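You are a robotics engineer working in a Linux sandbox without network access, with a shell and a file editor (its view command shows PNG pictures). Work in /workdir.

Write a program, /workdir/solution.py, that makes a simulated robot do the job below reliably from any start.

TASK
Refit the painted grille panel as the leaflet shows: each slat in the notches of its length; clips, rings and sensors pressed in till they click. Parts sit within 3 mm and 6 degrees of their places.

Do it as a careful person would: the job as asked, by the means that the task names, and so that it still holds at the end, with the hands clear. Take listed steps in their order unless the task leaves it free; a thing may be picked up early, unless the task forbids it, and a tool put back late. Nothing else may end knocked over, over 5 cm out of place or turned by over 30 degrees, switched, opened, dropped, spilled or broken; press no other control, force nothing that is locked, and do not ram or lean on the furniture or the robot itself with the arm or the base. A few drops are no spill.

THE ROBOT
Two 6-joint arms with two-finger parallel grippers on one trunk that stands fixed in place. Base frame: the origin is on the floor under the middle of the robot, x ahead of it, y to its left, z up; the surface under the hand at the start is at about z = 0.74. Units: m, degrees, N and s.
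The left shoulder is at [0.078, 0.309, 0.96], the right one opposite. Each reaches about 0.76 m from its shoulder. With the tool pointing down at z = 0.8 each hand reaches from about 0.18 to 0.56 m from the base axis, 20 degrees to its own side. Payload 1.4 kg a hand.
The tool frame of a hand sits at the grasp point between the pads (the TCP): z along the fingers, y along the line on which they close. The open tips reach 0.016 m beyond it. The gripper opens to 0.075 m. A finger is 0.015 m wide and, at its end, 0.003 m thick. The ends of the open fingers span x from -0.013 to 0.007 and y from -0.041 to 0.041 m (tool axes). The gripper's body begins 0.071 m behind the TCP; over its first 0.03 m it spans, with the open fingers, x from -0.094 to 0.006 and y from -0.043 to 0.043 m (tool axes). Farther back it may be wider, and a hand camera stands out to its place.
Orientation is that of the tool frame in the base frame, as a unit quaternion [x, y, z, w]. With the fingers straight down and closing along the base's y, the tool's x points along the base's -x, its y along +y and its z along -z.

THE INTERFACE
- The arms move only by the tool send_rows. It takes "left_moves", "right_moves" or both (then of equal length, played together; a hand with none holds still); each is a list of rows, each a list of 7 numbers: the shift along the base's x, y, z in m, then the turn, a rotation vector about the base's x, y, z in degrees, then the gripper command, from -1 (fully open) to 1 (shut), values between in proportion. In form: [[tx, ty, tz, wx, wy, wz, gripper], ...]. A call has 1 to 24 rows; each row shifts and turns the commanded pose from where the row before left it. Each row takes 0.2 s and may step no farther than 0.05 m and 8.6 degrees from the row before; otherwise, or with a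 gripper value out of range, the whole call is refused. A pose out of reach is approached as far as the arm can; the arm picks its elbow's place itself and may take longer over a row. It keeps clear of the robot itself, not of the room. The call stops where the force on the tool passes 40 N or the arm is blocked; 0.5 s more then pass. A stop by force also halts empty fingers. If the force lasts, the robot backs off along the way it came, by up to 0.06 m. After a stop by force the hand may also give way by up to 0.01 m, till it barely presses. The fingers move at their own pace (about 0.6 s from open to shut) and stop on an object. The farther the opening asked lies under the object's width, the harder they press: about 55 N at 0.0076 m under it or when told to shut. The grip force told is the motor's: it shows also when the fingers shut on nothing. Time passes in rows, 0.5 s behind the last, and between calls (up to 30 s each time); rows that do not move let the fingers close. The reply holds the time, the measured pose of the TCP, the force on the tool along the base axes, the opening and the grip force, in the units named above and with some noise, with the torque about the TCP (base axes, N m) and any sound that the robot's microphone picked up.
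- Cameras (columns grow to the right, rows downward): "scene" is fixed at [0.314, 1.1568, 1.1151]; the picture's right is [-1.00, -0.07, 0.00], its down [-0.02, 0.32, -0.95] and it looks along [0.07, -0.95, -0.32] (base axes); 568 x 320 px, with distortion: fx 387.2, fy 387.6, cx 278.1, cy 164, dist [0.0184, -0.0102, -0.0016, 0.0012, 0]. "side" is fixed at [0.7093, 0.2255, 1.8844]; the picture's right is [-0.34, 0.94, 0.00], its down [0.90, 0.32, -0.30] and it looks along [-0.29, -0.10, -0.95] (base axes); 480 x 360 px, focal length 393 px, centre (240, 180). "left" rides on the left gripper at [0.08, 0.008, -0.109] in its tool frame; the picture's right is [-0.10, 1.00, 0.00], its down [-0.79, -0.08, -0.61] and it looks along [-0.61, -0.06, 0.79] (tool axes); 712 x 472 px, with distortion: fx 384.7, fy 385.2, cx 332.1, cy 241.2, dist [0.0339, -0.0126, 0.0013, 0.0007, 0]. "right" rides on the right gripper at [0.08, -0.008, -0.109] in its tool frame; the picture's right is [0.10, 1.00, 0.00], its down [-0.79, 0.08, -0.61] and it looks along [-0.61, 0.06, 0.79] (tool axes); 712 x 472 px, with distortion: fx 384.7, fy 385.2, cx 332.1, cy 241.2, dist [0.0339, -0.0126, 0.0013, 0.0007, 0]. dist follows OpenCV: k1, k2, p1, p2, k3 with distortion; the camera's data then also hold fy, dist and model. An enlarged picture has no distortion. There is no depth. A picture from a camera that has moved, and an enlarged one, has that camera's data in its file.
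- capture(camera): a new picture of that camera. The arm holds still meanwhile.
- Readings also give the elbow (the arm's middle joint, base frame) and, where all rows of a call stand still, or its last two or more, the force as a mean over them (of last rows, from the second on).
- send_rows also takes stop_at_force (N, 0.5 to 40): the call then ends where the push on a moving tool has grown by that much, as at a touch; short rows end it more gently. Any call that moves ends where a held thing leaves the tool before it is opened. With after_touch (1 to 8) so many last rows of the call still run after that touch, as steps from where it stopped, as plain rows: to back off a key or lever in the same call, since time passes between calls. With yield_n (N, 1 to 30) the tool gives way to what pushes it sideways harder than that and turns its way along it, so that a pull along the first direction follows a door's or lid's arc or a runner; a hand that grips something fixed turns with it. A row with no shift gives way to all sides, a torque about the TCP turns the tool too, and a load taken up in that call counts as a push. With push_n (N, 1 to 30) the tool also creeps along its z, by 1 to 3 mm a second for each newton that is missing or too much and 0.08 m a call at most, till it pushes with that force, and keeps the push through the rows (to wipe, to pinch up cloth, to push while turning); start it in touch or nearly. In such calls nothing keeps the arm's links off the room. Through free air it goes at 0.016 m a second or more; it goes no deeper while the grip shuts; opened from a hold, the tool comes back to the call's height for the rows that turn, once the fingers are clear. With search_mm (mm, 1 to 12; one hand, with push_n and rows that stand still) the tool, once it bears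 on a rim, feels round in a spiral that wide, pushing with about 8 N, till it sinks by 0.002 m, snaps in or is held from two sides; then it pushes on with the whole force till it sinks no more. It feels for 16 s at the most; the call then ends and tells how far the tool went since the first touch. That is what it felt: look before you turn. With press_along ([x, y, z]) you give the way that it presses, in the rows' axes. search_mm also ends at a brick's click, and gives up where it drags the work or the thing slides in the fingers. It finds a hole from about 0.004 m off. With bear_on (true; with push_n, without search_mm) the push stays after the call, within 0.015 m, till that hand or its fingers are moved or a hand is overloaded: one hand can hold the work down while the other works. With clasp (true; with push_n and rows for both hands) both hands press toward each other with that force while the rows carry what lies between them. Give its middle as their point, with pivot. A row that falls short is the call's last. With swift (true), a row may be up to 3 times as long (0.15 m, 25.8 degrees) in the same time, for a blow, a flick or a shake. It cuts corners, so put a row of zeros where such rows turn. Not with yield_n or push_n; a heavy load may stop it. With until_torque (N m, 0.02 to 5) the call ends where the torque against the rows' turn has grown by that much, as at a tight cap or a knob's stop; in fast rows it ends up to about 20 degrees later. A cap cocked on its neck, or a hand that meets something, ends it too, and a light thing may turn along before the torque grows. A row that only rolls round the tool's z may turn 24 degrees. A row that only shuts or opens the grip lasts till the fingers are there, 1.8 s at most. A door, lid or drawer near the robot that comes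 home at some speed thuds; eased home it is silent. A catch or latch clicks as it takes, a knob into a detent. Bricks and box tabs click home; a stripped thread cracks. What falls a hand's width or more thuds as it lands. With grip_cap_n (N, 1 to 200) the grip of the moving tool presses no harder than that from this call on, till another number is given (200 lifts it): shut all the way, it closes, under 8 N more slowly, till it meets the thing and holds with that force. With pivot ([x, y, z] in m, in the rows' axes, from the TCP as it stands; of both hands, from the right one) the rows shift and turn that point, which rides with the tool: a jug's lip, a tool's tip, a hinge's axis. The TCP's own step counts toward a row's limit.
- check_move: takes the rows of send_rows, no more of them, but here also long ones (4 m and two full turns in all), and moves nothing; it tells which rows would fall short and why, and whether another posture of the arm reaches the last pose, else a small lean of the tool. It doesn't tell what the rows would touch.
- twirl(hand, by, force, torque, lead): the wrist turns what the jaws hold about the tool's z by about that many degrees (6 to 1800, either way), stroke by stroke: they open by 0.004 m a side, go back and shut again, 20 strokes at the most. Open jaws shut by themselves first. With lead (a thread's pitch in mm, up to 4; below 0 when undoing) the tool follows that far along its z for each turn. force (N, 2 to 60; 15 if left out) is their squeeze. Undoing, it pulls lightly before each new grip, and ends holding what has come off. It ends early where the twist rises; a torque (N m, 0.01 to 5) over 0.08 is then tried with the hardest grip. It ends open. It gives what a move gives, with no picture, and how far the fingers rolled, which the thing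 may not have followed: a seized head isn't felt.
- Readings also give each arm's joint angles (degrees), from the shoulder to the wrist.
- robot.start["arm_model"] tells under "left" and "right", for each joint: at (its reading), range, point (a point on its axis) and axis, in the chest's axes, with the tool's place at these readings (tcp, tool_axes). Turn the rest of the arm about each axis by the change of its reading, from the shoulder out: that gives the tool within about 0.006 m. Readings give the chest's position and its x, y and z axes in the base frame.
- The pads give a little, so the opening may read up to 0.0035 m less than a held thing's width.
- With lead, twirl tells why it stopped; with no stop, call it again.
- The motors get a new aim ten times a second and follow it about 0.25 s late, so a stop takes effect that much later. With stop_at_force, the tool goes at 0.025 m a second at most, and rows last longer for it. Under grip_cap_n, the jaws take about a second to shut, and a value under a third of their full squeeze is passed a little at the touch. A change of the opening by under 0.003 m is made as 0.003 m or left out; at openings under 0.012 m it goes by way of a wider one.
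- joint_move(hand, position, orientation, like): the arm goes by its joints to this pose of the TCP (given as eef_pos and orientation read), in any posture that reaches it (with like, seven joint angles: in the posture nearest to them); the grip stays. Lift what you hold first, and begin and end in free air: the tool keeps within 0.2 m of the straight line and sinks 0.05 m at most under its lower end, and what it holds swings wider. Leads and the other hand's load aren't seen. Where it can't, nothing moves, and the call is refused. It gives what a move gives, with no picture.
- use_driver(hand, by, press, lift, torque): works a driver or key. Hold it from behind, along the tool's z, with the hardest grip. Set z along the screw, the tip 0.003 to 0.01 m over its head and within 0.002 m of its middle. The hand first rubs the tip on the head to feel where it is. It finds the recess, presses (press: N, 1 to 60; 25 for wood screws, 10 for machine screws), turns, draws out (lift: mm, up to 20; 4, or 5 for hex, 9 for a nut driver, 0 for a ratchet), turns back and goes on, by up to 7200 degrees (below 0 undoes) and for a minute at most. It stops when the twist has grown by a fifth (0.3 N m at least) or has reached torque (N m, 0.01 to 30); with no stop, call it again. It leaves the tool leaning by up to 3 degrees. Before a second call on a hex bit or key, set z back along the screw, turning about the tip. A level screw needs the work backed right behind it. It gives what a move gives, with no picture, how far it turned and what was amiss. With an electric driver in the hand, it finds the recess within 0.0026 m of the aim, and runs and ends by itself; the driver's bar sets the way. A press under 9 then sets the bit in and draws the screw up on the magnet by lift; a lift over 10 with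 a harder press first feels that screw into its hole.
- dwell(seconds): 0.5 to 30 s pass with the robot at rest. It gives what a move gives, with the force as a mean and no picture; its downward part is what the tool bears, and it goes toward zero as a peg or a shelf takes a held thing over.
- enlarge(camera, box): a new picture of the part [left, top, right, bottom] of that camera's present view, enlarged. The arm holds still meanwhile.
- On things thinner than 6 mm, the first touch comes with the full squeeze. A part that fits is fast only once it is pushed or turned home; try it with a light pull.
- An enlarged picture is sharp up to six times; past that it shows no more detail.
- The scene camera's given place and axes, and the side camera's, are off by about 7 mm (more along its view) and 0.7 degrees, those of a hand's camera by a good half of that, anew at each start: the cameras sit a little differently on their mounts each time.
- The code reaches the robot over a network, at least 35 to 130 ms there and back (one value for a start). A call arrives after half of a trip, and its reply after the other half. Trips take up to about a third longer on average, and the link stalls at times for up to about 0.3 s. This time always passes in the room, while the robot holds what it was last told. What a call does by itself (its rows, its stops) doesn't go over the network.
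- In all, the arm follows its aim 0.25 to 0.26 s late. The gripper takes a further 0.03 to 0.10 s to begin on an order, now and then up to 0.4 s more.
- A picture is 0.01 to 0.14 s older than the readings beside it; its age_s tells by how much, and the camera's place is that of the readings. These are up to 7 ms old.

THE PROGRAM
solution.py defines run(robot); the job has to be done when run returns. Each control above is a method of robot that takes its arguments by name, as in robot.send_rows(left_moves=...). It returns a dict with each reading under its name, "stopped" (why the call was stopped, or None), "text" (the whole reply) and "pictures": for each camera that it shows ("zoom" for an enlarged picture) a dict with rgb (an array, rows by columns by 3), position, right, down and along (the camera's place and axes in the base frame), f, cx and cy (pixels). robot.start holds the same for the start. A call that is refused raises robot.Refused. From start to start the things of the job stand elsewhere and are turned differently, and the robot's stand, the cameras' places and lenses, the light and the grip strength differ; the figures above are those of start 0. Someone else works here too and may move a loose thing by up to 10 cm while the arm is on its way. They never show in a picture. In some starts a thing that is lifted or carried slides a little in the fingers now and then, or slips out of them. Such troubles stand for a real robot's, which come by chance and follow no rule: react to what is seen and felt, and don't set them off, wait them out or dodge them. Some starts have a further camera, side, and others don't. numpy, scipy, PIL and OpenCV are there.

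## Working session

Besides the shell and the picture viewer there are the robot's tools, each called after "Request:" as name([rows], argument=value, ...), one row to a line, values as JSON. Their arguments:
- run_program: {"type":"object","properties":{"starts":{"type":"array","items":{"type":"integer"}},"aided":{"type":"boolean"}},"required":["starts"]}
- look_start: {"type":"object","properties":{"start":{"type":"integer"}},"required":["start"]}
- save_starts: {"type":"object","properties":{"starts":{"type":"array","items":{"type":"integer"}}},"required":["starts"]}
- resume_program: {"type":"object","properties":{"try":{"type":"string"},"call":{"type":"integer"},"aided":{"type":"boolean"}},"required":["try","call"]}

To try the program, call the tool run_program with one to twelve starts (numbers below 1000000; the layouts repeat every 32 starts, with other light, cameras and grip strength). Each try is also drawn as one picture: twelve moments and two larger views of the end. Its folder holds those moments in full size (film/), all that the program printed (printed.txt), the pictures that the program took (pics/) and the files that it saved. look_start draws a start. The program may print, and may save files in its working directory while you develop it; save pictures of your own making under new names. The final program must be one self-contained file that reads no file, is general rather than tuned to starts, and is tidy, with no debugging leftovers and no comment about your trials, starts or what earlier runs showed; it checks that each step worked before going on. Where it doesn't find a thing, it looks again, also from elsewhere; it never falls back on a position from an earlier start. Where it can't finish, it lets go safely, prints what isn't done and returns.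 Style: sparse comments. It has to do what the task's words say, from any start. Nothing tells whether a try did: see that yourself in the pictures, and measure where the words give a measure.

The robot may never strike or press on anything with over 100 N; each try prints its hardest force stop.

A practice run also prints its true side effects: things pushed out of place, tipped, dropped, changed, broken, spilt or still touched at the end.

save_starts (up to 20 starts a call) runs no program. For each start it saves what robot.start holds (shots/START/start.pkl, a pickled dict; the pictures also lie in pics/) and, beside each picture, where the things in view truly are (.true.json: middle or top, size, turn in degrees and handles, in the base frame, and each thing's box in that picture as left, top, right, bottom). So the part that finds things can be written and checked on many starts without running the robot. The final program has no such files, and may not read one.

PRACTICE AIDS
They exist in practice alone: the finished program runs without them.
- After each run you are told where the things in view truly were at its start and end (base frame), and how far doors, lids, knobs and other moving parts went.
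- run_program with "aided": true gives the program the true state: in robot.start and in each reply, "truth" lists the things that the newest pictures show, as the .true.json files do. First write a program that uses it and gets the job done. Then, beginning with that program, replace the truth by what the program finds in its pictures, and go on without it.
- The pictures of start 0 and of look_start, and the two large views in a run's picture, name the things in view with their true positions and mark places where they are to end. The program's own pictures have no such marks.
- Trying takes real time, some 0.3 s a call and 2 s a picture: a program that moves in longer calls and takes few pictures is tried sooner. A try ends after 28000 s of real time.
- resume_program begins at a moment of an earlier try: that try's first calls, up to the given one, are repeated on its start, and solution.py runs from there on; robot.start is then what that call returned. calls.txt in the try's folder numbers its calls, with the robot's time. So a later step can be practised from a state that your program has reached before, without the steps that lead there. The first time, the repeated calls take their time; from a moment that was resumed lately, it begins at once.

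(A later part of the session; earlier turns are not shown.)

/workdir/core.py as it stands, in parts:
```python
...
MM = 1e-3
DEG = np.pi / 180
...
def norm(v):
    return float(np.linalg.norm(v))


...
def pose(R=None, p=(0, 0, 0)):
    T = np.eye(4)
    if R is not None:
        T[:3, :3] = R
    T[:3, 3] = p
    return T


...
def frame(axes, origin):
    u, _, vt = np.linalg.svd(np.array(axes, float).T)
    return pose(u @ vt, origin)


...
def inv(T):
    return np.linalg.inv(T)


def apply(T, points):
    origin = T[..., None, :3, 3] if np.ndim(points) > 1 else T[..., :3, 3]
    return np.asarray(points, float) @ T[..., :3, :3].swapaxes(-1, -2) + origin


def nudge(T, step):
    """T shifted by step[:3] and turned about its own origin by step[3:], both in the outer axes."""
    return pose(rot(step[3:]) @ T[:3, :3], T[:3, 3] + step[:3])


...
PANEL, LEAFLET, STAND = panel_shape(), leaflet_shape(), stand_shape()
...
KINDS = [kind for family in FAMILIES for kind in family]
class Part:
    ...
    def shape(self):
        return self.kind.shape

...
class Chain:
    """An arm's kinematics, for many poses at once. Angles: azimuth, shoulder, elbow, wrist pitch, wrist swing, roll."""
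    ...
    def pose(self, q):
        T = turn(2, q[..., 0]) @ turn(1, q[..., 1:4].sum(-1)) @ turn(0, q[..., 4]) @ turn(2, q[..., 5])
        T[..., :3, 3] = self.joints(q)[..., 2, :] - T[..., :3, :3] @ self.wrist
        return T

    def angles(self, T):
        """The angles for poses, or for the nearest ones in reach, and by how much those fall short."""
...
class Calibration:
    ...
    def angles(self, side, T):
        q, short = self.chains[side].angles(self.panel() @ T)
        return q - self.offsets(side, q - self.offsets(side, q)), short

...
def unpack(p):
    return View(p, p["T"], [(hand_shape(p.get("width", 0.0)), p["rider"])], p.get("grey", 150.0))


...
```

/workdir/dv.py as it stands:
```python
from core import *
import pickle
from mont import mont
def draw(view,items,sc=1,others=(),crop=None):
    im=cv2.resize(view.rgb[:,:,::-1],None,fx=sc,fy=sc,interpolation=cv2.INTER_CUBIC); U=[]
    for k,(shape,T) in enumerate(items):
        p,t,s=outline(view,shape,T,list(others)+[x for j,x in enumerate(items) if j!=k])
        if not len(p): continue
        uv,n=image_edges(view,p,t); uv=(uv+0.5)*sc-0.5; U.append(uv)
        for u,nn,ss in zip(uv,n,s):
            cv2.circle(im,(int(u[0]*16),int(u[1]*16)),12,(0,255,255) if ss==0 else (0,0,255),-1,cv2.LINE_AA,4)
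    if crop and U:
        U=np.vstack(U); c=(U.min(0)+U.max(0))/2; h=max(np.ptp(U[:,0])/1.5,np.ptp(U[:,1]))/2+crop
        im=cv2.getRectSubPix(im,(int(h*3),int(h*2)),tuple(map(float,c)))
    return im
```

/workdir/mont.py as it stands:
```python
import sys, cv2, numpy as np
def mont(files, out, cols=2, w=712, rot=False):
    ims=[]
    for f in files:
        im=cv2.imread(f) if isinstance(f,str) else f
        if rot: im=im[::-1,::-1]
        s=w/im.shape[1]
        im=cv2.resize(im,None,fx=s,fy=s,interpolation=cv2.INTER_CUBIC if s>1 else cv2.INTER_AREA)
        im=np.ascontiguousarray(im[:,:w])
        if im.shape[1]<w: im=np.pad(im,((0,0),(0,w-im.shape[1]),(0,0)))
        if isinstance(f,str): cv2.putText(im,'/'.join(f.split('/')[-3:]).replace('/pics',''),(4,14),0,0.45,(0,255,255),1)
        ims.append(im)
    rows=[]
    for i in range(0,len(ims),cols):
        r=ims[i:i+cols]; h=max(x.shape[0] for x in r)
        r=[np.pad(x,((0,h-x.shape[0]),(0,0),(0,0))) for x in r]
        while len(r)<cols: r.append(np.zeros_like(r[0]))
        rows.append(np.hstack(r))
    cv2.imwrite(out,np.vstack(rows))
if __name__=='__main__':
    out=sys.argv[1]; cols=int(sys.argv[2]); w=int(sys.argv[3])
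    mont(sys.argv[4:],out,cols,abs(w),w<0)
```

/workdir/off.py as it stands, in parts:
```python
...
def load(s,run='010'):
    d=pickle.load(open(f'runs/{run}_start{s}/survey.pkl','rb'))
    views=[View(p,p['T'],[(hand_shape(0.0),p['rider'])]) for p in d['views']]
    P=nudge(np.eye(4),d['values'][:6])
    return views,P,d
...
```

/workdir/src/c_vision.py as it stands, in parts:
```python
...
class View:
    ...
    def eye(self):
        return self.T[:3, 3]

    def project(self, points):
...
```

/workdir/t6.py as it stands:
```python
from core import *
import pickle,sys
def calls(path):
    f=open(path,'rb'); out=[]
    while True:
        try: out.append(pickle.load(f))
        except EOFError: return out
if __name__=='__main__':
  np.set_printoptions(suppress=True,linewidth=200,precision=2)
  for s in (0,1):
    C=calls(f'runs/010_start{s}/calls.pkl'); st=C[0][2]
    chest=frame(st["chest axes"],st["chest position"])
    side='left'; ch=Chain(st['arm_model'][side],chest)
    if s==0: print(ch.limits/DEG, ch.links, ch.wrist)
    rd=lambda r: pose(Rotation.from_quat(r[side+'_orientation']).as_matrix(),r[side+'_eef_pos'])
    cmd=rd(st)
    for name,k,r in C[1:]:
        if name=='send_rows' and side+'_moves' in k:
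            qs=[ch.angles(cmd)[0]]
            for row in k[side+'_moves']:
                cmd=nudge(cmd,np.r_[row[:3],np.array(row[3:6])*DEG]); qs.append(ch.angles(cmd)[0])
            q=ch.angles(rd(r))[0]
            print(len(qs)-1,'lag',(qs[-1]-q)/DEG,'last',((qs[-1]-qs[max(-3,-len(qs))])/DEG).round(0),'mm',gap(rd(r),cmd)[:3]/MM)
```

```bash
cd /workdir && grep -v "travel\|locate\|paint" runs/011_start0/log.txt | cut -c1-230
```

```text
[0 0s] fingers left 0.89 [ 9.7 -1.2 -4.6]
[1 1s] fingers right 0.99 [0.9 0.7 1.5]
[48 88s] stock [('longest slat', 0.96, -151.0, 137.0, -21.0), ('short slat', 0.94, -233.0, 140.0, -19.0), ('long slat', 0.91, -208.0, -112.0, -19.0), ('longest slat', np.float64(0.56), 84.0, -108.0, -17.0), ('side trim', 0.91, -11
[51 105s] identify [('longest slat', 0.77, np.float64(1.0)), ('shortest slat', 0.7, np.float64(1.0)), ('long slat', 0.65, np.float64(1.0)), ('short slat', 0.61, np.float64(1.0))]
[51 105s] PLAN longest slat 1.4 left 0
[51 105s] take left longest slat cost 1.4 tilt (0, 0, 85) miss [-14.1 -60.7 -93.5   7.8  -6.4  77.4]
[53 109s] spot longest slat 0.59 (0.68, np.float64(0.87), 98) moved [ 1.2  0.2 -0.2] rise -3.4
[53 109s] take left longest slat cost 1.7 tilt (0, -1, 85) miss [ 2.  -1.6 -1.   0.1 -1.5 -0.1]
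[55 112s] at part [-0.5  0.2 -0.2 -0.  -0.  -0. ]
[56 112s] gripped 9.5
[57 114s] lifted None 9.5
[58 114s] hold 0.76 20 [-0.07  0.01  0.06 -0.13 -0.15 -0.05] width 9.5
[58 114s] put 1.2 (0, 0, -90)
[61 121s] hold 0.78 24 [ 1.59 -0.2   2.98  0.92 -0.63 -0.41] width 9.5
[61 121s] present [-0.24 -2.2   1.78  1.01 -0.94 -0.47]
[65 123s] hold 0.83 32 [ 1.88 -0.17  1.54  0.6  -0.14  0.14] width 9.5
[65 123s] present [ 0.8  -1.78  2.07  0.24 -0.53  0.3 ]
[69 126s] hold 0.79 37 [ 1.73 -0.05  0.51  0.14 -0.12 -0.02] width 9.5
[69 126s] present [-0.44 -2.03  0.04  0.26 -0.04 -0.19]
[72 129s]    hover [-0.8 -0.1 17.   0.  -0.   0. ] F [ 5.  -1.5 -1.7] w 9.5 []
[73 130s]    near [-0.2 -0.6 14.1  0.  -0.3  0.2] F [ 0.4 -0.4 -0.3] w 9.5 []
[74 130s]    settle [ 0.7  0.1 12.5  0.   0.1 -0.1] F [ 2.  -0.3 -0.2] w 9.5 []
[75 131s]    settle [-1.   0.4 10.6 -0.1  0.4 -0.1] F [ 2.3 -0.6  0.1] w 9.5 []
[76 132s]    settle [ 0.4 -0.6 12.5 -0.1 -0.1 -0.3] F [-0.3  0.3 -0.7] w 9.5 []
[77 133s]    cmd 10 None [ 0.5 -0.5 10.9  0.  -0.2 -0.3] F [ 0.4 -0.1 -0.6] w 9.5 []
[78 133s]    cmd 7 None [ 0.6 -0.7  8.7  0.  -0.2 -0.3] F [ 0.5 -0.4  0.3] w 9.5 []
[79 134s]    cmd 4 None [ 0.9 -0.3  6.2  0.  -0.2 -0.3] F [-2.6 -0.3  1.2] w 9.5 []
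[80 135s]    cmd 1 None [ 1.1 -1.8  3.7 -0.5 -0.3 -0.3] F [-1.4  0.5  4. ] w 9.5 []
[81 136s]    cmd -2 None [ 0.9 -2.1  2.6 -0.6 -0.2 -0.3] F [-2.  -0.2  8. ] w 9.5 []
[82 137s]    cmd -5 None [ 0.8 -2.1  2.1 -0.6 -0.2 -0.3] F [ 0.2  0.4 11. ] w 9.5 []
[83 137s]    relax [ 1.2 -2.4  3.7 -0.6 -0.2 -0.3] F [-3.8  1.   0.3] w 9.5 []
[84 139s]    open [ 1.  -1.3  2.4  0.1 -0.1  0.2] F [-1.9  0.4  0.5] w 14.3 []
[86 140s] SEATED longest slat 0.8 75 [-8.5 -0.  -0.1 -0.1 -0.4 -3.6]
[88 144s] identify [('short slat', np.float64(0.52), np.float64(1.0)), ('long slat', np.float64(0.48), np.float64(1.0)), ('shortest slat', np.float64(0.39), np.float64(1.0)), ('longest slat', np.float64(0.38), np.float64(1.0))]
[88 144s] PLAN short slat 0.2 left 0
[88 144s] take left short slat cost 0.2 tilt (0, -1, 93) miss [-31.5 -53.6 -91.5  16.3 -14.5  81.5]
[90 148s] spot short slat 0.68 (0.81, np.float64(0.83), 98) moved [-1.  -0.  -0.7] rise -3.4
[90 148s] take left short slat cost 0.4 tilt (0, -2, 94) miss [-0.2  0.1 -1.1  0.4 -0.8  0.4]
[91 150s] at part [ 0.1  0.9 -0.4 -0.1  0.1 -0.2]
[92 151s] gripped 9.5
[93 152s] lifted None 9.5
[94 152s] hold 0.82 31 [ 0.3  -0.14  0.19  0.28 -0.25  0.37] width 9.5
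[94 152s] put 0.0 (0, 0, -90)
[97 159s] hold 0.87 33 [ 0.73 -0.01  2.59  0.87 -0.15 -0.74] width 9.5
[97 159s] present [ 0.5  -1.4   5.06  0.2  -0.93 -0.68]
[101 162s] hold 0.9 33 [ 1.06 -0.08  1.31  0.37  0.02  0.03] width 9.5
[101 162s] present [ 0.74 -1.78  1.95 -0.15 -0.34  0.05]
[105 164s] hold 0.81 37 [ 2.01 -0.09  0.88 -0.15  0.25 -0.01] width 9.5
[105 164s] present [ 0.26 -2.14 -1.08 -0.16 -0.05 -0.37]
[108 167s]    hover [ 0.3 -0.3 17.4 -0.  -0.1 -0. ] F [-0.2 -0.2 -0.8] w 9.5 []
[109 168s]    near [ 0.6 -0.2 14.4 -0.1 -0.2  0.1] F [-0.7 -0.1  0.9] w 9.5 []
[110 168s]    settle [-0.5  0.1 12.2 -0.1 -0.2  0.1] F [0.5 0.  0.4] w 9.5 []
[111 169s]    settle [ 0.8 -0.  12.2 -0.   0.2  0.1] F [-3.7  1.   0.1] w 9.5 []
[112 170s]    settle [ 0.1 -0.4 12.1  0.1  0.1 -0.3] F [ 4.1 -0.9 -0.3] w 9.5 []
[113 171s]    cmd 10 None [-0.1 -0.2 10.7 -0.3  0.1 -0.1] F [1.4 0.2 1.8] w 9.5 []
[114 172s]    cmd 7 None [ 0.  -1.8  8.1 -0.5  0.1 -0.2] F [-0.7  0.2  3.4] w 9.5 []
[115 172s]    cmd 4 None [ 0.  -1.8  5.8 -0.6  0.2 -0.2] F [-0.3  0.3  4.6] w 9.5 []
[116 173s]    cmd 1 None [-0.4 -1.6  2.8 -0.7  0.2 -0.1] F [0.1 0.3 5.8] w 9.5 []
[117 174s]    cmd -2 None [ 0.  -1.9 -0.9 -0.7  0.1 -0.1] F [-0.3  0.7  3.9] w 9.5 []
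[118 175s]    cmd -5 None [-0.3 -2.1 -3.2 -0.8  0.1 -0.1] F [-0.1  2.   5.5] w 9.5 []
[119 175s]    relax [-0.1 -2.1 -3.1 -0.8  0.2 -0.1] F [-1.   1.2  3.5] w 9.5 []
[120 176s]    open [-0.7 -1.7 -3.6 -0.3  0.2 -0.2] F [-0.1  1.1  1.7] w 14.3 []
[122 178s] SEATED short slat 0.82 46 [-0.3 -1.8 -2.6 -2.9  0.7 -0.3]
[124 181s] identify [('long slat', np.float64(0.54), np.float64(1.0)), ('longest slat', np.float64(0.45), np.float64(1.0)), ('short slat', np.float64(0.41), np.float64(1.0)), ('shortest slat', np.float64(0.02), np.float64(1.0))]
[124 181s] PLAN long slat 0.4 left 0
[124 181s] take left long slat cost 0.4 tilt (0, 0, -82) miss [ 22.6  66.3 -91.5 -18.3  10.8  71.4]
[126 184s] spot long slat 0.49 (0.68, np.float64(0.72), 53) moved [-0.1  1.5 -0.2] rise -2.6
[126 184s] take left long slat cost 0.7 tilt (0, 0, -82) miss [-1.2 -0.4 -1.1 -0.9  0.5  0.9]
[129 188s] at part [ 0.7 -0.2  0.5  0.1 -0.  -0. ]
[130 189s] gripped 9.2
[131 190s] lifted None 9.2
[132 190s] hold 0.86 21 [-0.91  0.36  0.3  -0.57  0.01 -0.18] width 9.2
[132 190s] put 0.2 (0, -1, -90)
[134 193s] hold 0.47 16 [ 0.11  0.23  0.02 -0.08  0.13 -0.07] width 9.2
[134 193s] present [-2.68  2.22 -5.09  0.71  0.39 -0.17]
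[138 196s] hold 0.58 17 [ 2.79 -0.13  0.62  0.26 -0.2   0.16] width 9.2
[138 196s] present [ 1.7  -1.98  1.69  0.34 -0.82  0.43]
[142 198s] hold 0.65 18 [ 0.4  -0.53  0.64  0.72 -0.17 -0.37] width 9.2
[142 198s] present [-1.14 -2.1   0.88  0.27 -0.23 -0.66]
[144 200s]    hover [ 0.4 -0.  17.6  0.1 -0.2  0.1] F [ 1.5 -0.9  1.6] w 9.2 []
[145 201s]    near [-0.5  0.1 14.9  0.1 -0.2  0.1] F [-0.7  0.8  3.2] w 9.2 []
[146 202s]    settle [-1.6 -0.4  9.6  0.1  0.5 -0. ] F [-2.8  1.  -0.1] w 9.5 []
[147 203s]    settle [ 0.6  1.3 11.9  0.4  0.1  0.2] F [-0.5 -0.6 -0.4] w 9.2 []
[148 204s]    settle [ 0.   0.3 11.8  0.3 -0.1 -0.2] F [-1.5 -1.2 -2.1] w 9.2 []
[149 204s]    cmd 10 None [ 0.2  0.7 10.6  0.3 -0.3 -0.2] F [0.4 1.1 0.3] w 9.2 []
[150 205s]    cmd 7 None [ 0.4  1.5  9.   0.7 -0.3 -0.2] F [ 0.9 -0.7  3.5] w 9.2 []
[151 206s]    cmd 4 None [ 0.5  2.8  8.2  1.  -0.4 -0.2] F [-0.8 -0.5  5. ] w 9.2 []
[152 207s]    cmd 1 None [ 0.5  2.8  7.4  1.1 -0.4 -0.2] F [-1.6 -0.8 10.2] w 9.2 []
[153 207s]    cmd -2 None [ 0.3  2.9  6.9  1.1 -0.4 -0.2] F [ 0.7 -0.7 15.7] w 9.2 []
[154 208s]    cmd -5 None [ 0.3  3.   6.1  1.1 -0.4 -0.2] F [ 1.1 -0.5 20.2] w 9.2 []
[155 209s]    relax [ 0.8  2.9  8.3  1.1 -0.5 -0.2] F [-1.1 -0.7  2.2] w 9.2 []
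[156 210s]    open [-0.6  1.9  6.7  0.6 -0.5 -0.2] F [ 0.3 -0.5  0.6] w 14.3 []
[158 211s] SEATED long slat 0.95 93 [-0.3 -0.4 -3.7  2.3 -0.  -1.5]
[160 215s] identify [('shortest slat', 0.0, 0.0), ('short slat', 0.0, 0.0), ('long slat', 0.0, 0.0), ('longest slat', 0.0, 0.0)]
[160 215s] TROUBLE the slat isn't where it was
[160 215s] PLAN side trim 2.0 left 0
[160 215s] take left side trim cost 2.0 tilt (30, 0, 6) miss [-170.6 -211.6  -91.1    0.6  -10.2    6.4]
[162 218s] spot side trim 0.85 (0.85, 1.0, 108) moved [4.6 2.4 0.5] rise -3.3
[162 218s] take left side trim cost 2.1 tilt (30, 0, 6) miss [ 5.8  3.4  3.1 -0.6 -0.2  0.5]
[166 222s] at part [ 0.5 -0.5  0.2 -0.  -0.2  0.2]
[167 223s] gripped 17.0
[168 224s] lifted None 17.0
[169 224s] hold 0.78 65 [-1.19 -0.05 -0.11 -0.19 -0.15 -0.01] width 17.0
[169 224s] put 2.8 (30, -2, 15)
[171 228s] hold 0.75 65 [ 0.71 -0.06 -0.92 -0.39  0.3   0.18] width 17.0
[171 228s] present [-0.18  1.62 -4.56  0.06 -0.3  -0.13]
[175 231s] hold 0.77 65 [-0.18  0.09 -0.34 -0.28 -0.7  -0.05] width 17.0
[175 231s] present [ 1.22  0.85  0.58 -0.12  0.75  0.  ]
[179 234s] hold 0.84 57 [ 0.19 -0.12  0.34  0.07  0.54  0.16] width 17.0
[179 234s] present [ 0.4   0.29  0.72 -0.02 -0.5   0.18]
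[182 236s]    hover [-0.6  0.  12.9  0.2 -0.1 -0. ] F [ 0.1  0.4 -0.3] w 17.0 []
[183 237s]    near [ 1.7  0.4  9.4 -0.2  0.  -0. ] F [-1.3  0.4  0.8] w 17.0 []
[184 238s]    settle [ 2.6  0.6  8.8 -0.2 -0.8  0.1] F [ 1.4 -0.4  1.9] w 17.0 []
[185 238s]    settle [ 1.8 -0.2  8.6  0.  -0.8 -0.1] F [1.3 0.4 2.9] w 17.0 []
[186 239s]    settle [ 0.8 -0.9  9.   0.1  0.2  0.2] F [0.4 0.2 3.2] w 17.0 []
[187 240s]    cmd 5 None [ 2.5 -0.4  8.3  0.1 -0.2  0.2] F [ 0.1 -0.6  4.3] w 17.0 []
[188 241s]    cmd 2 None [ 5.5 -0.2  7.5  0.2 -0.9  0.2] F [-1.1 -0.2  5.6] w 17.0 []
[189 242s]    cmd -1 None [ 7.9  0.2  6.4  0.3 -1.5  0.2] F [-2.5  0.5  9.8] w 17.0 []
[190 242s]    cmd -4 None [ 7.8  0.3  5.6  0.3 -1.5  0.2] F [-3.7  0.2 18.4] w 17.0 []
[191 243s]    relax [ 6.8 -0.2  7.9  0.2 -1.2  0.2] F [-0.1  0.3  2. ] w 17.0 []
[192 244s]    open [0.5 0.6 5.8 0.3 0.3 0.3] F [-1.2  0.9  2.4] w 20.0 []
[194 246s] SEATED side trim 0.41 87 [-1.6 -1.   0.  -0.   2.2  2.4]
[194 246s] PLAN side trim 2.0 left 1
[194 246s] take left side trim cost 2.0 tilt (30, 0, -4) miss [-171.4  345.1  -30.4    2.2   -0.8  -18.8]
[196 250s] spot side trim 0.85 (0.85, 1.0, 129) moved [ 3.1  0.4 -0.8] rise -1.5
[196 250s] take left side trim cost 2.0 tilt (30, 0, -4) miss [ 3.1  0.6 -1.9 -0.  -0.4 -0.1]
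[199 253s] at part [-0.3  0.4  0.3  0.2  0.2  0.2]
[200 254s] gripped 17.0
[201 255s] lifted None 17.0
[202 255s] hold 0.76 66 [-0.82  0.07 -0.04 -0.17 -0.39 -0.21] width 17.0
[202 255s] put 4.4 (30, 4, -17)
[204 260s] hold 0.82 59 [ 0.78  0.09 -1.1  -0.61  0.45  0.1 ] width 17.0
[204 260s] present [-1.51  2.39 -7.7  -0.7   0.27  0.12]
[208 263s] hold 0.8 61 [-0.22  0.07 -0.77 -0.07 -1.15 -0.13] width 17.0
[208 263s] present [ 3.39 -1.59  1.8   0.35  0.38 -0.  ]
[212 266s] hold 0.8 58 [ 0.11  0.01 -0.08 -0.05  0.16  0.02] width 17.0
[212 266s] present [ 0.59 -0.49 -0.26 -0.09 -0.26 -0.11]
[212 266s]    hover [-0.6  0.5 13.3  0.1  0.3  0.1] F [-0.4 -0.1  1. ] w 17.0 ['taken']
[213 266s]    near [ 1.   0.2  8.5 -0.2  0.   0.1] F [ 0.7  0.  -0.2] w 17.0 []
[214 267s]    settle [ 0.5 -0.7  7.   0.1  0.   0.1] F [-2.6  1.3  0.8] w 17.0 []
[215 268s]    settle [ 0.7 -0.4  7.5  0.1 -0.1  0.1] F [ 0.  -0.7 -1.1] w 17.0 []
[216 269s]    settle [ 0.3 -0.1  8.1 -0.1 -0.2  0.2] F [ 2.8 -1.4 -0.2] w 17.0 []
[217 270s]    cmd 5 None [ 0.1  0.   7.  -0.2 -0.3  0. ] F [ 0.5 -1.6  0.5] w 17.0 []
[218 270s]    cmd 2 None [ 0.4 -0.2  4.  -0.2 -0.3  0. ] F [ 0.7 -1.1  0.2] w 17.0 []
[219 271s]    cmd -1 None [ 1.4 -0.3  2.  -0.3 -0.4  0.1] F [0.2 0.1 2.3] w 17.0 []
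[220 272s]    cmd -4 None [ 1.5 -0.3  1.1 -0.3 -0.5  0.1] F [-2.2  0.9  9.3] w 17.0 []
[221 273s]    relax [ 1.6 -0.5  2.1 -0.3 -0.6  0.2] F [-1.   0.4  0.8] w 17.0 []
[222 274s]    open [ 0.3 -0.   1.7 -0.2 -0.2  0. ] F [-1.3  0.6  0.1] w 21.9 []
[224 275s] SEATED side trim 0.88 114 [ 0.4 -0.7 -0.   0.3  0.7 -0.3]
[224 275s] PLAN push clip 12.1 left 2
[224 275s] PLAN push clip 2.4 right 0
[224 275s] take right push clip cost 2.4 tilt (-35, 0, -99) miss [ 156.7  255.3 -188.3   38.8   10.4  -39.4]
[227 283s] spot push clip 0.87 (0.87, 1.0, 59) moved [-8.7  3.5 -1.1] rise -1.6
[227 283s] take right push clip cost 2.6 tilt (-34, 0, -99) miss [-7.1  3.2 -1.1 -0.8  0.3  0.3]
[230 286s] at part [ 0.8 -0.4 -0.1  0.1  0.4 -0.2]
[231 287s] gripped 17.3
[232 288s] lifted None 17.3
[233 288s] hold 0.91 46 [-0.08  1.74 -0.34 -0.14 -0.3   0.19] width 17.3
[233 288s] put inf (57, 0, 1)
[233 288s] TROUBLE the seat can't be reached with this hold
[233 288s] Traceback (most recent call last):
  File "solution.py", line 1795, in run
    target=b.present(arm,kind.seats[j])
  File "solution.py", line 1637, in present
    raise Trouble("the seat can't be reached with this hold")
<run_path>.Trouble: the seat can't be reached with this hold

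[233 288s] cpu 30.750971223
```

View /workdir/runs/011_start0/film.png

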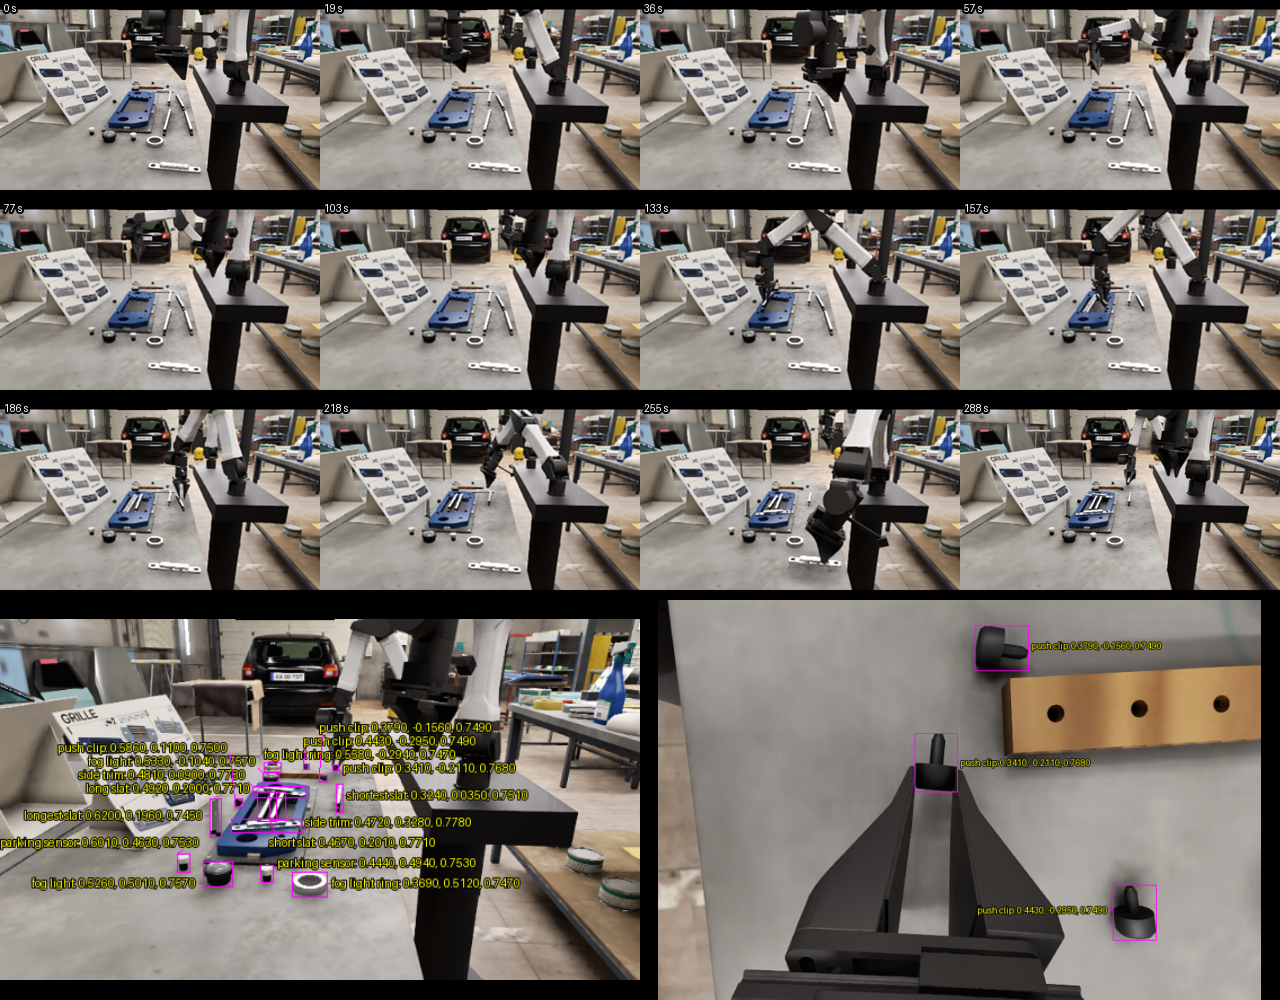

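```bash
cd /workdir && cat > sh.py <<'EOF'
# sh.py run out cols sc names... : overlays of kept fits
from dv import *
import sys
K={k.name:k for k in KINDS}
run,out,cols,w=sys.argv[1],sys.argv[2],int(sys.argv[3]),int(sys.argv[4]); ims=[]
for n in sys.argv[5:]:
    n,*opt=n.split(':'); opt=''.join(opt)
    p,name,T=pickle.load(open(f'runs/{run}/{n}.pkl','rb'))[:3]; v=unpack(p)
    items=[(K[name].shape,T)]+([(PANEL,np.eye(4))] if 'p' in opt else [])
    if 'n' in opt: im=v.rgb[:,:,::-1].copy()
    else: im=draw(v,items,3 if 'c' in opt else 2,others=[] if 'p' in opt else [(PANEL,np.eye(4))],crop=60 if 'c' in opt else None)
    if 'g' in opt: im=(255*(im/255.)**0.6).astype(np.uint8)
    im=np.ascontiguousarray(im); cv2.putText(im,n,(4,int(im.shape[1]/30)),0,im.shape[1]/900,(0,255,0),2); ims.append(im)
mont(ims,out,cols,w)
EOF
python3 sh.py 011_start0 tmp/a.png 2 800 spot53 hold58 hold69:p seat86:p hold142:p seat122:p
```

```text
(no output)
```

View /workdir/tmp/a.png

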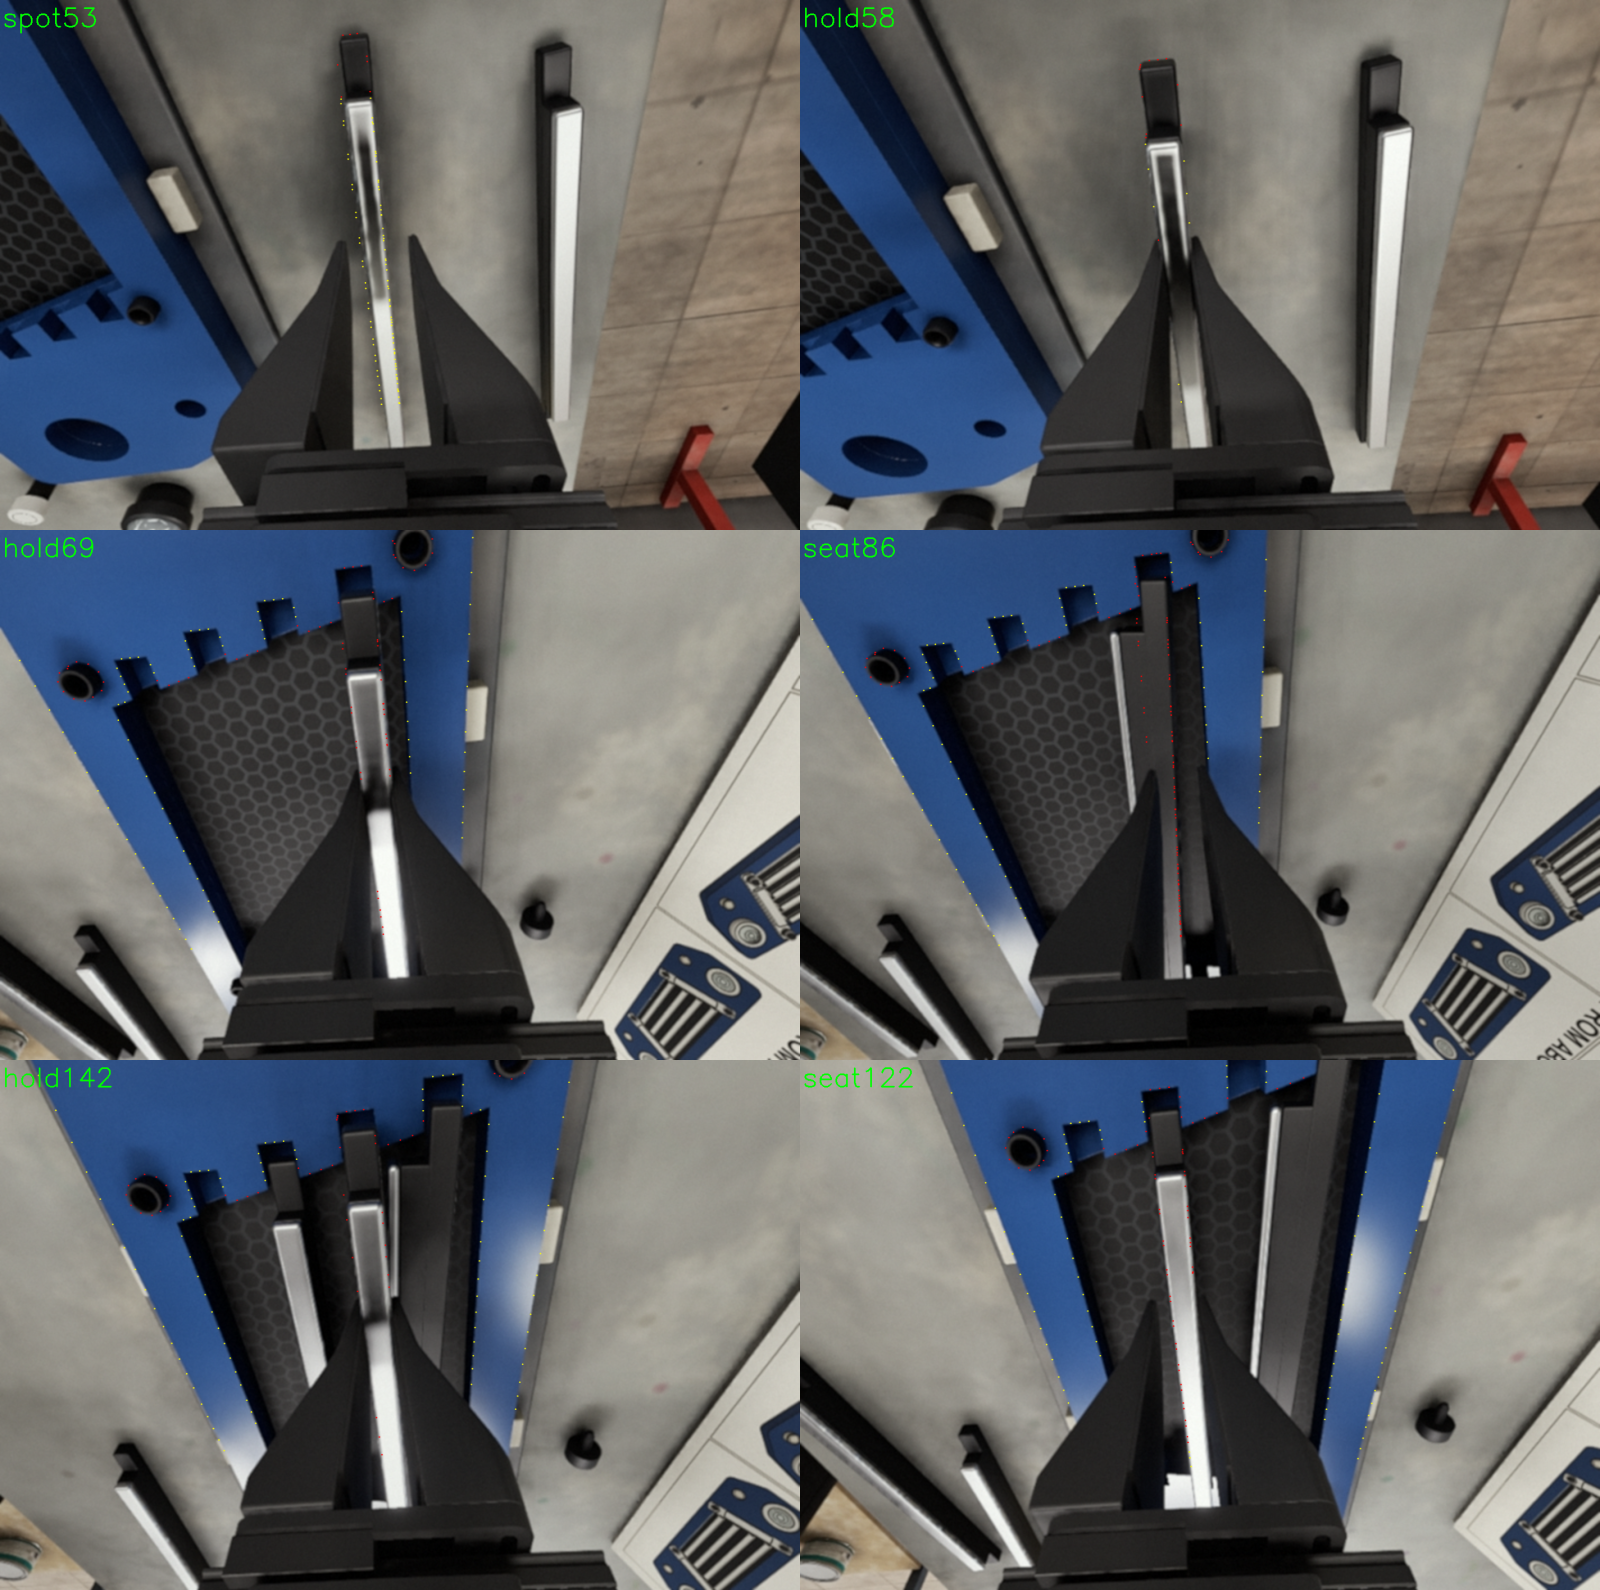

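```bash
cd /workdir && cat > crop.py <<'EOF'
from dv import *
import sys
K={k.name:k for k in KINDS}
def crop(v,items,centre,half,sc,others=(),gamma=0.65):
    im=draw(v,items,sc,others); im=(255*(im/255.)**gamma).astype(np.uint8)
    c=(v.project(np.array(centre))+.5)*sc
    return cv2.getRectSubPix(im,(int(2*half[0]*sc),int(2*half[1]*sc)),tuple(map(float,c)))
if __name__=='__main__':
    ims=[]
    for n in sys.argv[2:]:
        p,name,T=pickle.load(open(f'runs/{sys.argv[1]}/{n}.pkl','rb'))[:3]; v=unpack(p); sh=K[name].shape
        ends=apply(T,[(sh.hull[:,0].max()-0.015,0,0.012),(sh.hull[:,0].min()+0.015,0,0.012)]); e=ends[np.linalg.norm(ends-v.eye,axis=1).argmin()]
        ims.append(crop(v,[(sh,T)],e,(40,75),5,[(PANEL,np.eye(4))]))
        print(n,(apply(inv(T),v.eye)/MM).round(1),sh.hull[:,0].max()/MM)
    mont(ims,'tmp/a.png',len(ims),400)
EOF
python3 crop.py 011_start0 spot53 hold58 hold69 seat122
```

```text
spot53 [-145.4    5.7  168. ] 119.75
hold58 [-147.1    7.1  135.4] 119.75
hold69 [-140.1    4.1  141.9] 119.75
seat122 [-124.     1.7  167.5] 106.75
```

View /workdir/tmp/a.png

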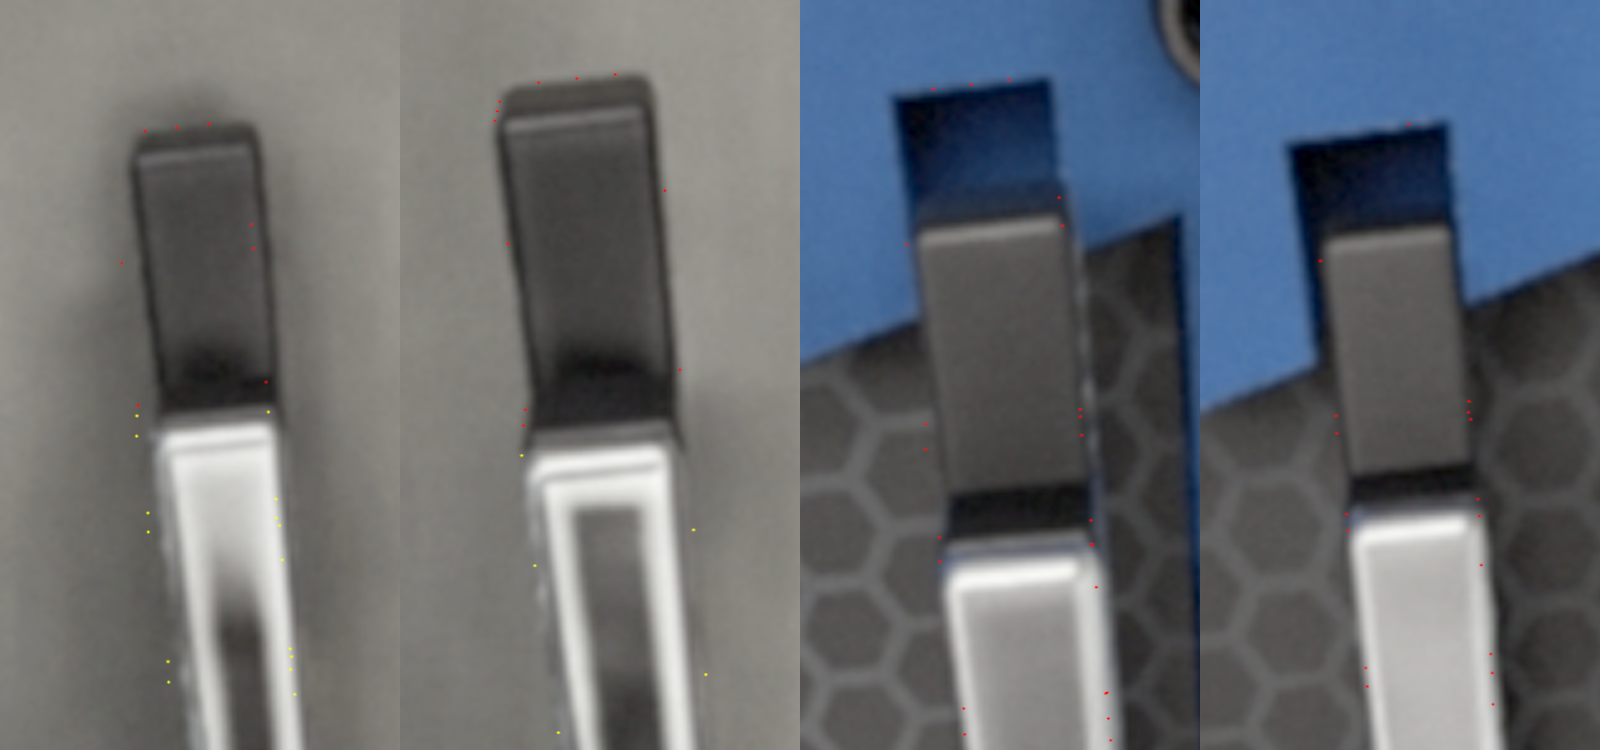

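```bash
cd /workdir && cat > t9.py <<'EOF'
from t6 import *
np.set_printoptions(suppress=True,linewidth=200,precision=2,floatmode='fixed',sign=' ')
run,side,a,b=sys.argv[1],sys.argv[2],int(sys.argv[3]),int(sys.argv[4])
C=calls(f'runs/{run}/calls.pkl'); st=C[0][2]
chest=frame(st["chest axes"],st["chest position"]); ch=Chain(st['arm_model'][side],chest)
rd=lambda r: pose(Rotation.from_quat(r[side+'_orientation']).as_matrix(),r[side+'_eef_pos'])
cmd=rd(st); pq=pc=ch.angles(cmd)[0]
for n,(name,k,r) in enumerate(C):
    if name=='send_rows' and side+'_moves' in k:
        for row in k[side+'_moves']: cmd=nudge(cmd,np.r_[row[:3],np.array(row[3:6])*DEG])
        q=ch.angles(rd(r))[0]; c=ch.angles(cmd)[0]
        if a<=n<=b: print(n,len(k[side+'_moves']),'dc',np.clip((c-pc)/DEG,-9,9),'dq',np.clip((q-pq)/DEG,-9,9),'lag',(c-q)/DEG,r[side+'_contact_force'])
        pq,pc=q,c
EOF
python3 t9.py 011_start0 left 133 151; python3 t9.py 011_start0 left 204 219
```

```text
133 11 dc [ 9.00  9.00 -9.00  9.00 -0.62  9.00] dq [ 9.00  9.00 -9.00  9.00 -0.15  9.00] lag [ 0.05  0.32  0.55 -0.37 -0.51  0.16] [0.1, 1.4, 3.3]
135 1 dc [-0.03  0.32  0.82 -0.61 -0.62  0.14] dq [-0.13  0.27  1.19 -0.69 -0.09  0.26] lag [ 0.15  0.37  0.18 -0.28 -1.03  0.04] [0.2, 0.1, 3.2]
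136 1 dc [ 0.16 -0.01 -0.32  0.18 -0.39 -0.12] dq [ 0.01  0.09 -0.17  0.15 -0.32 -0.08] lag [ 0.31  0.26  0.04 -0.25 -1.11  0.00] [-2.7, 0.3, 2.0]
137 1 dc [ 0.15 -0.10 -0.15  0.03 -0.07 -0.03] dq [ 0.25  0.14 -0.47  0.49  0.03  0.08] lag [ 0.22  0.02  0.36 -0.70 -1.20 -0.11] [-3.5, 0.0, 0.1]
139 1 dc [-0.38 -0.27  0.15 -0.60 -0.50 -0.81] dq [-0.25 -0.32  0.34 -0.26 -0.37 -0.41] lag [ 0.08  0.08  0.17 -1.04 -1.33 -0.51] [2.4, 0.5, 0.8]
140 1 dc [-0.09 -0.01 -0.13 -0.21 -0.03 -0.31] dq [-0.16  0.13 -0.64 -0.04 -0.44 -0.32] lag [ 0.15 -0.06  0.68 -1.20 -0.91 -0.51] [-2.0, 0.6, 0.9]
141 1 dc [ 0.07 -0.14  0.51 -0.17  0.42  0.00] dq [ 0.08 -0.28  0.85 -0.98  0.41 -0.15] lag [ 0.15  0.08  0.35 -0.39 -0.90 -0.36] [1.1, 0.6, 2.1]
143 1 dc [-0.42 -0.48  0.72 -0.42 -0.31  0.24] dq [-0.31 -0.43  0.64 -0.45 -0.38 -0.14] lag [ 0.03  0.03  0.43 -0.36 -0.83  0.03] [-2.5, 1.9, 1.6]
144 1 dc [-0.05 -0.05  0.04  0.16  0.13  0.50] dq [-0.09 -0.11  0.12 -0.02 -0.00  0.40] lag [ 0.07  0.08  0.35 -0.17 -0.70  0.13] [1.5, -0.9, 1.6]
145 1 dc [ 0.04  0.54  0.26 -0.64  0.13  0.10] dq [-0.01  0.09  0.53 -0.62  0.00 -0.01] lag [ 0.12  0.54  0.07 -0.20 -0.56  0.25] [-0.7, 0.8, 3.2]
146 1 dc [ 0.05  0.45 -0.28 -0.02  0.13  0.12] dq [-0.05  0.85 -0.28  0.06  0.13  0.02] lag [ 0.21  0.14  0.07 -0.28 -0.56  0.34] [-2.8, 1.0, -0.1]
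147 1 dc [ 0.10 -0.40  0.01 -0.09  0.00  0.09] dq [ 0.14 -0.01 -0.48  0.24 -0.39 -0.02] lag [ 0.17 -0.25  0.56 -0.61 -0.18  0.45] [-0.5, -0.6, -0.4]
148 1 dc [-0.04 -0.39  0.48 -0.32  0.39  0.11] dq [-0.14 -0.36  0.68 -0.57  0.03  0.19] lag [ 0.26 -0.27  0.37 -0.36  0.18  0.37] [-1.5, -1.2, -2.1]
149 1 dc [ 0.00  0.29  0.21 -0.50  0.00  0.00] dq [ 0.04 -0.01  0.31 -0.46 -0.03  0.05] lag [ 0.22  0.03  0.26 -0.39  0.22  0.32] [0.4, 1.1, 0.3]
150 1 dc [ 0.00  0.30  0.20 -0.50  0.00  0.00] dq [-0.02  0.25  0.01 -0.19 -0.32 -0.03] lag [ 0.24  0.07  0.46 -0.70  0.53  0.35] [0.9, -0.7, 3.5]
151 1 dc [ 0.00  0.30  0.19 -0.49  0.00  0.00] dq [ 0.04 -0.02  0.31 -0.39 -0.35  0.04] lag [ 0.21  0.39  0.34 -0.81  0.88  0.31] [-0.8, -0.5, 5.0]
205 1 dc [ 0.47  0.45  1.36 -1.92  0.82 -0.03] dq [ 0.49  0.80  1.67 -2.66  0.45  0.05] lag [ 0.13  0.05  0.55  0.10  0.17 -0.15] [-0.7, -0.5, 0.4]
206 1 dc [-0.04 -0.51 -0.01  0.60  0.31 -0.14] dq [-0.20 -0.55  0.29  0.94 -0.08 -0.16] lag [ 0.28  0.09  0.26 -0.24  0.55 -0.13] [3.2, -2.8, -1.1]
207 1 dc [ 0.15  0.05 -0.30 -0.33  0.39  0.02] dq [ 0.23  0.10 -0.27  0.05  0.75 -0.07] lag [ 0.20  0.04  0.24 -0.62  0.19 -0.04] [0.6, 0.2, 0.1]
209 1 dc [ 0.00  0.71 -1.89  1.67 -0.09  0.06] dq [ 0.08  0.57 -1.74  1.15  0.03  0.07] lag [ 0.13  0.17  0.08 -0.11  0.07 -0.05] [-1.4, 1.2, -0.5]
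210 1 dc [-0.05  0.01  0.15  0.31 -0.05  0.03] dq [-0.08  0.06 -0.15  0.73  0.00  0.06] lag [ 0.16  0.12  0.38 -0.53  0.01 -0.09] [-2.2, 1.4, 0.0]
211 1 dc [ 0.03 -0.05  0.30 -0.42 -0.06 -0.04] dq [-0.02  0.08 -0.04  0.07  0.03 -0.04] lag [ 0.21 -0.02  0.72 -1.02 -0.08 -0.09] [-0.4, -0.1, 1.0]
213 1 dc [-0.03  0.65  0.47 -1.40 -0.01  0.09] dq [ 0.06  0.48  0.75 -1.66  0.09 -0.01] lag [ 0.12  0.15  0.44 -0.75 -0.18  0.01] [0.7, 0.0, -0.2]
214 1 dc [-0.16 -0.04  0.21 -0.13 -0.17  0.06] dq [-0.23  0.25 -0.05 -0.09 -0.29 -0.06] lag [ 0.19 -0.15  0.69 -0.79 -0.07  0.13] [-2.6, 1.3, 0.8]
215 1 dc [ 0.07 -0.29  0.25 -0.03  0.11  0.12] dq [ 0.03 -0.12  0.10 -0.10 -0.02  0.05] lag [ 0.23 -0.32  0.84 -0.72  0.07  0.19] [0.0, -0.7, -1.1]
216 1 dc [ 0.04 -0.18  0.15  0.07  0.13  0.06] dq [ 0.03 -0.24  0.31 -0.21  0.05 -0.08] lag [ 0.24 -0.26  0.68 -0.44  0.15  0.34] [2.8, -1.4, -0.2]
217 1 dc [ 0.00  0.39  0.18 -0.57  0.00  0.00] dq [ 0.02  0.01  0.33 -0.50  0.11  0.13] lag [ 0.21  0.11  0.53 -0.50  0.04  0.20] [0.5, -1.6, 0.5]
218 1 dc [ 0.00  0.39  0.17 -0.57  0.00  0.00] dq [-0.01  0.46  0.05 -0.51 -0.01 -0.01] lag [ 0.23  0.05  0.65 -0.56  0.05  0.22] [0.7, -1.1, 0.2]
219 1 dc [ 0.00  0.40  0.17 -0.56  0.00  0.00] dq [ 0.08  0.32  0.07 -0.57  0.07 -0.01] lag [ 0.14  0.13  0.75 -0.55 -0.02  0.23] [0.2, 0.1, 2.3]
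```

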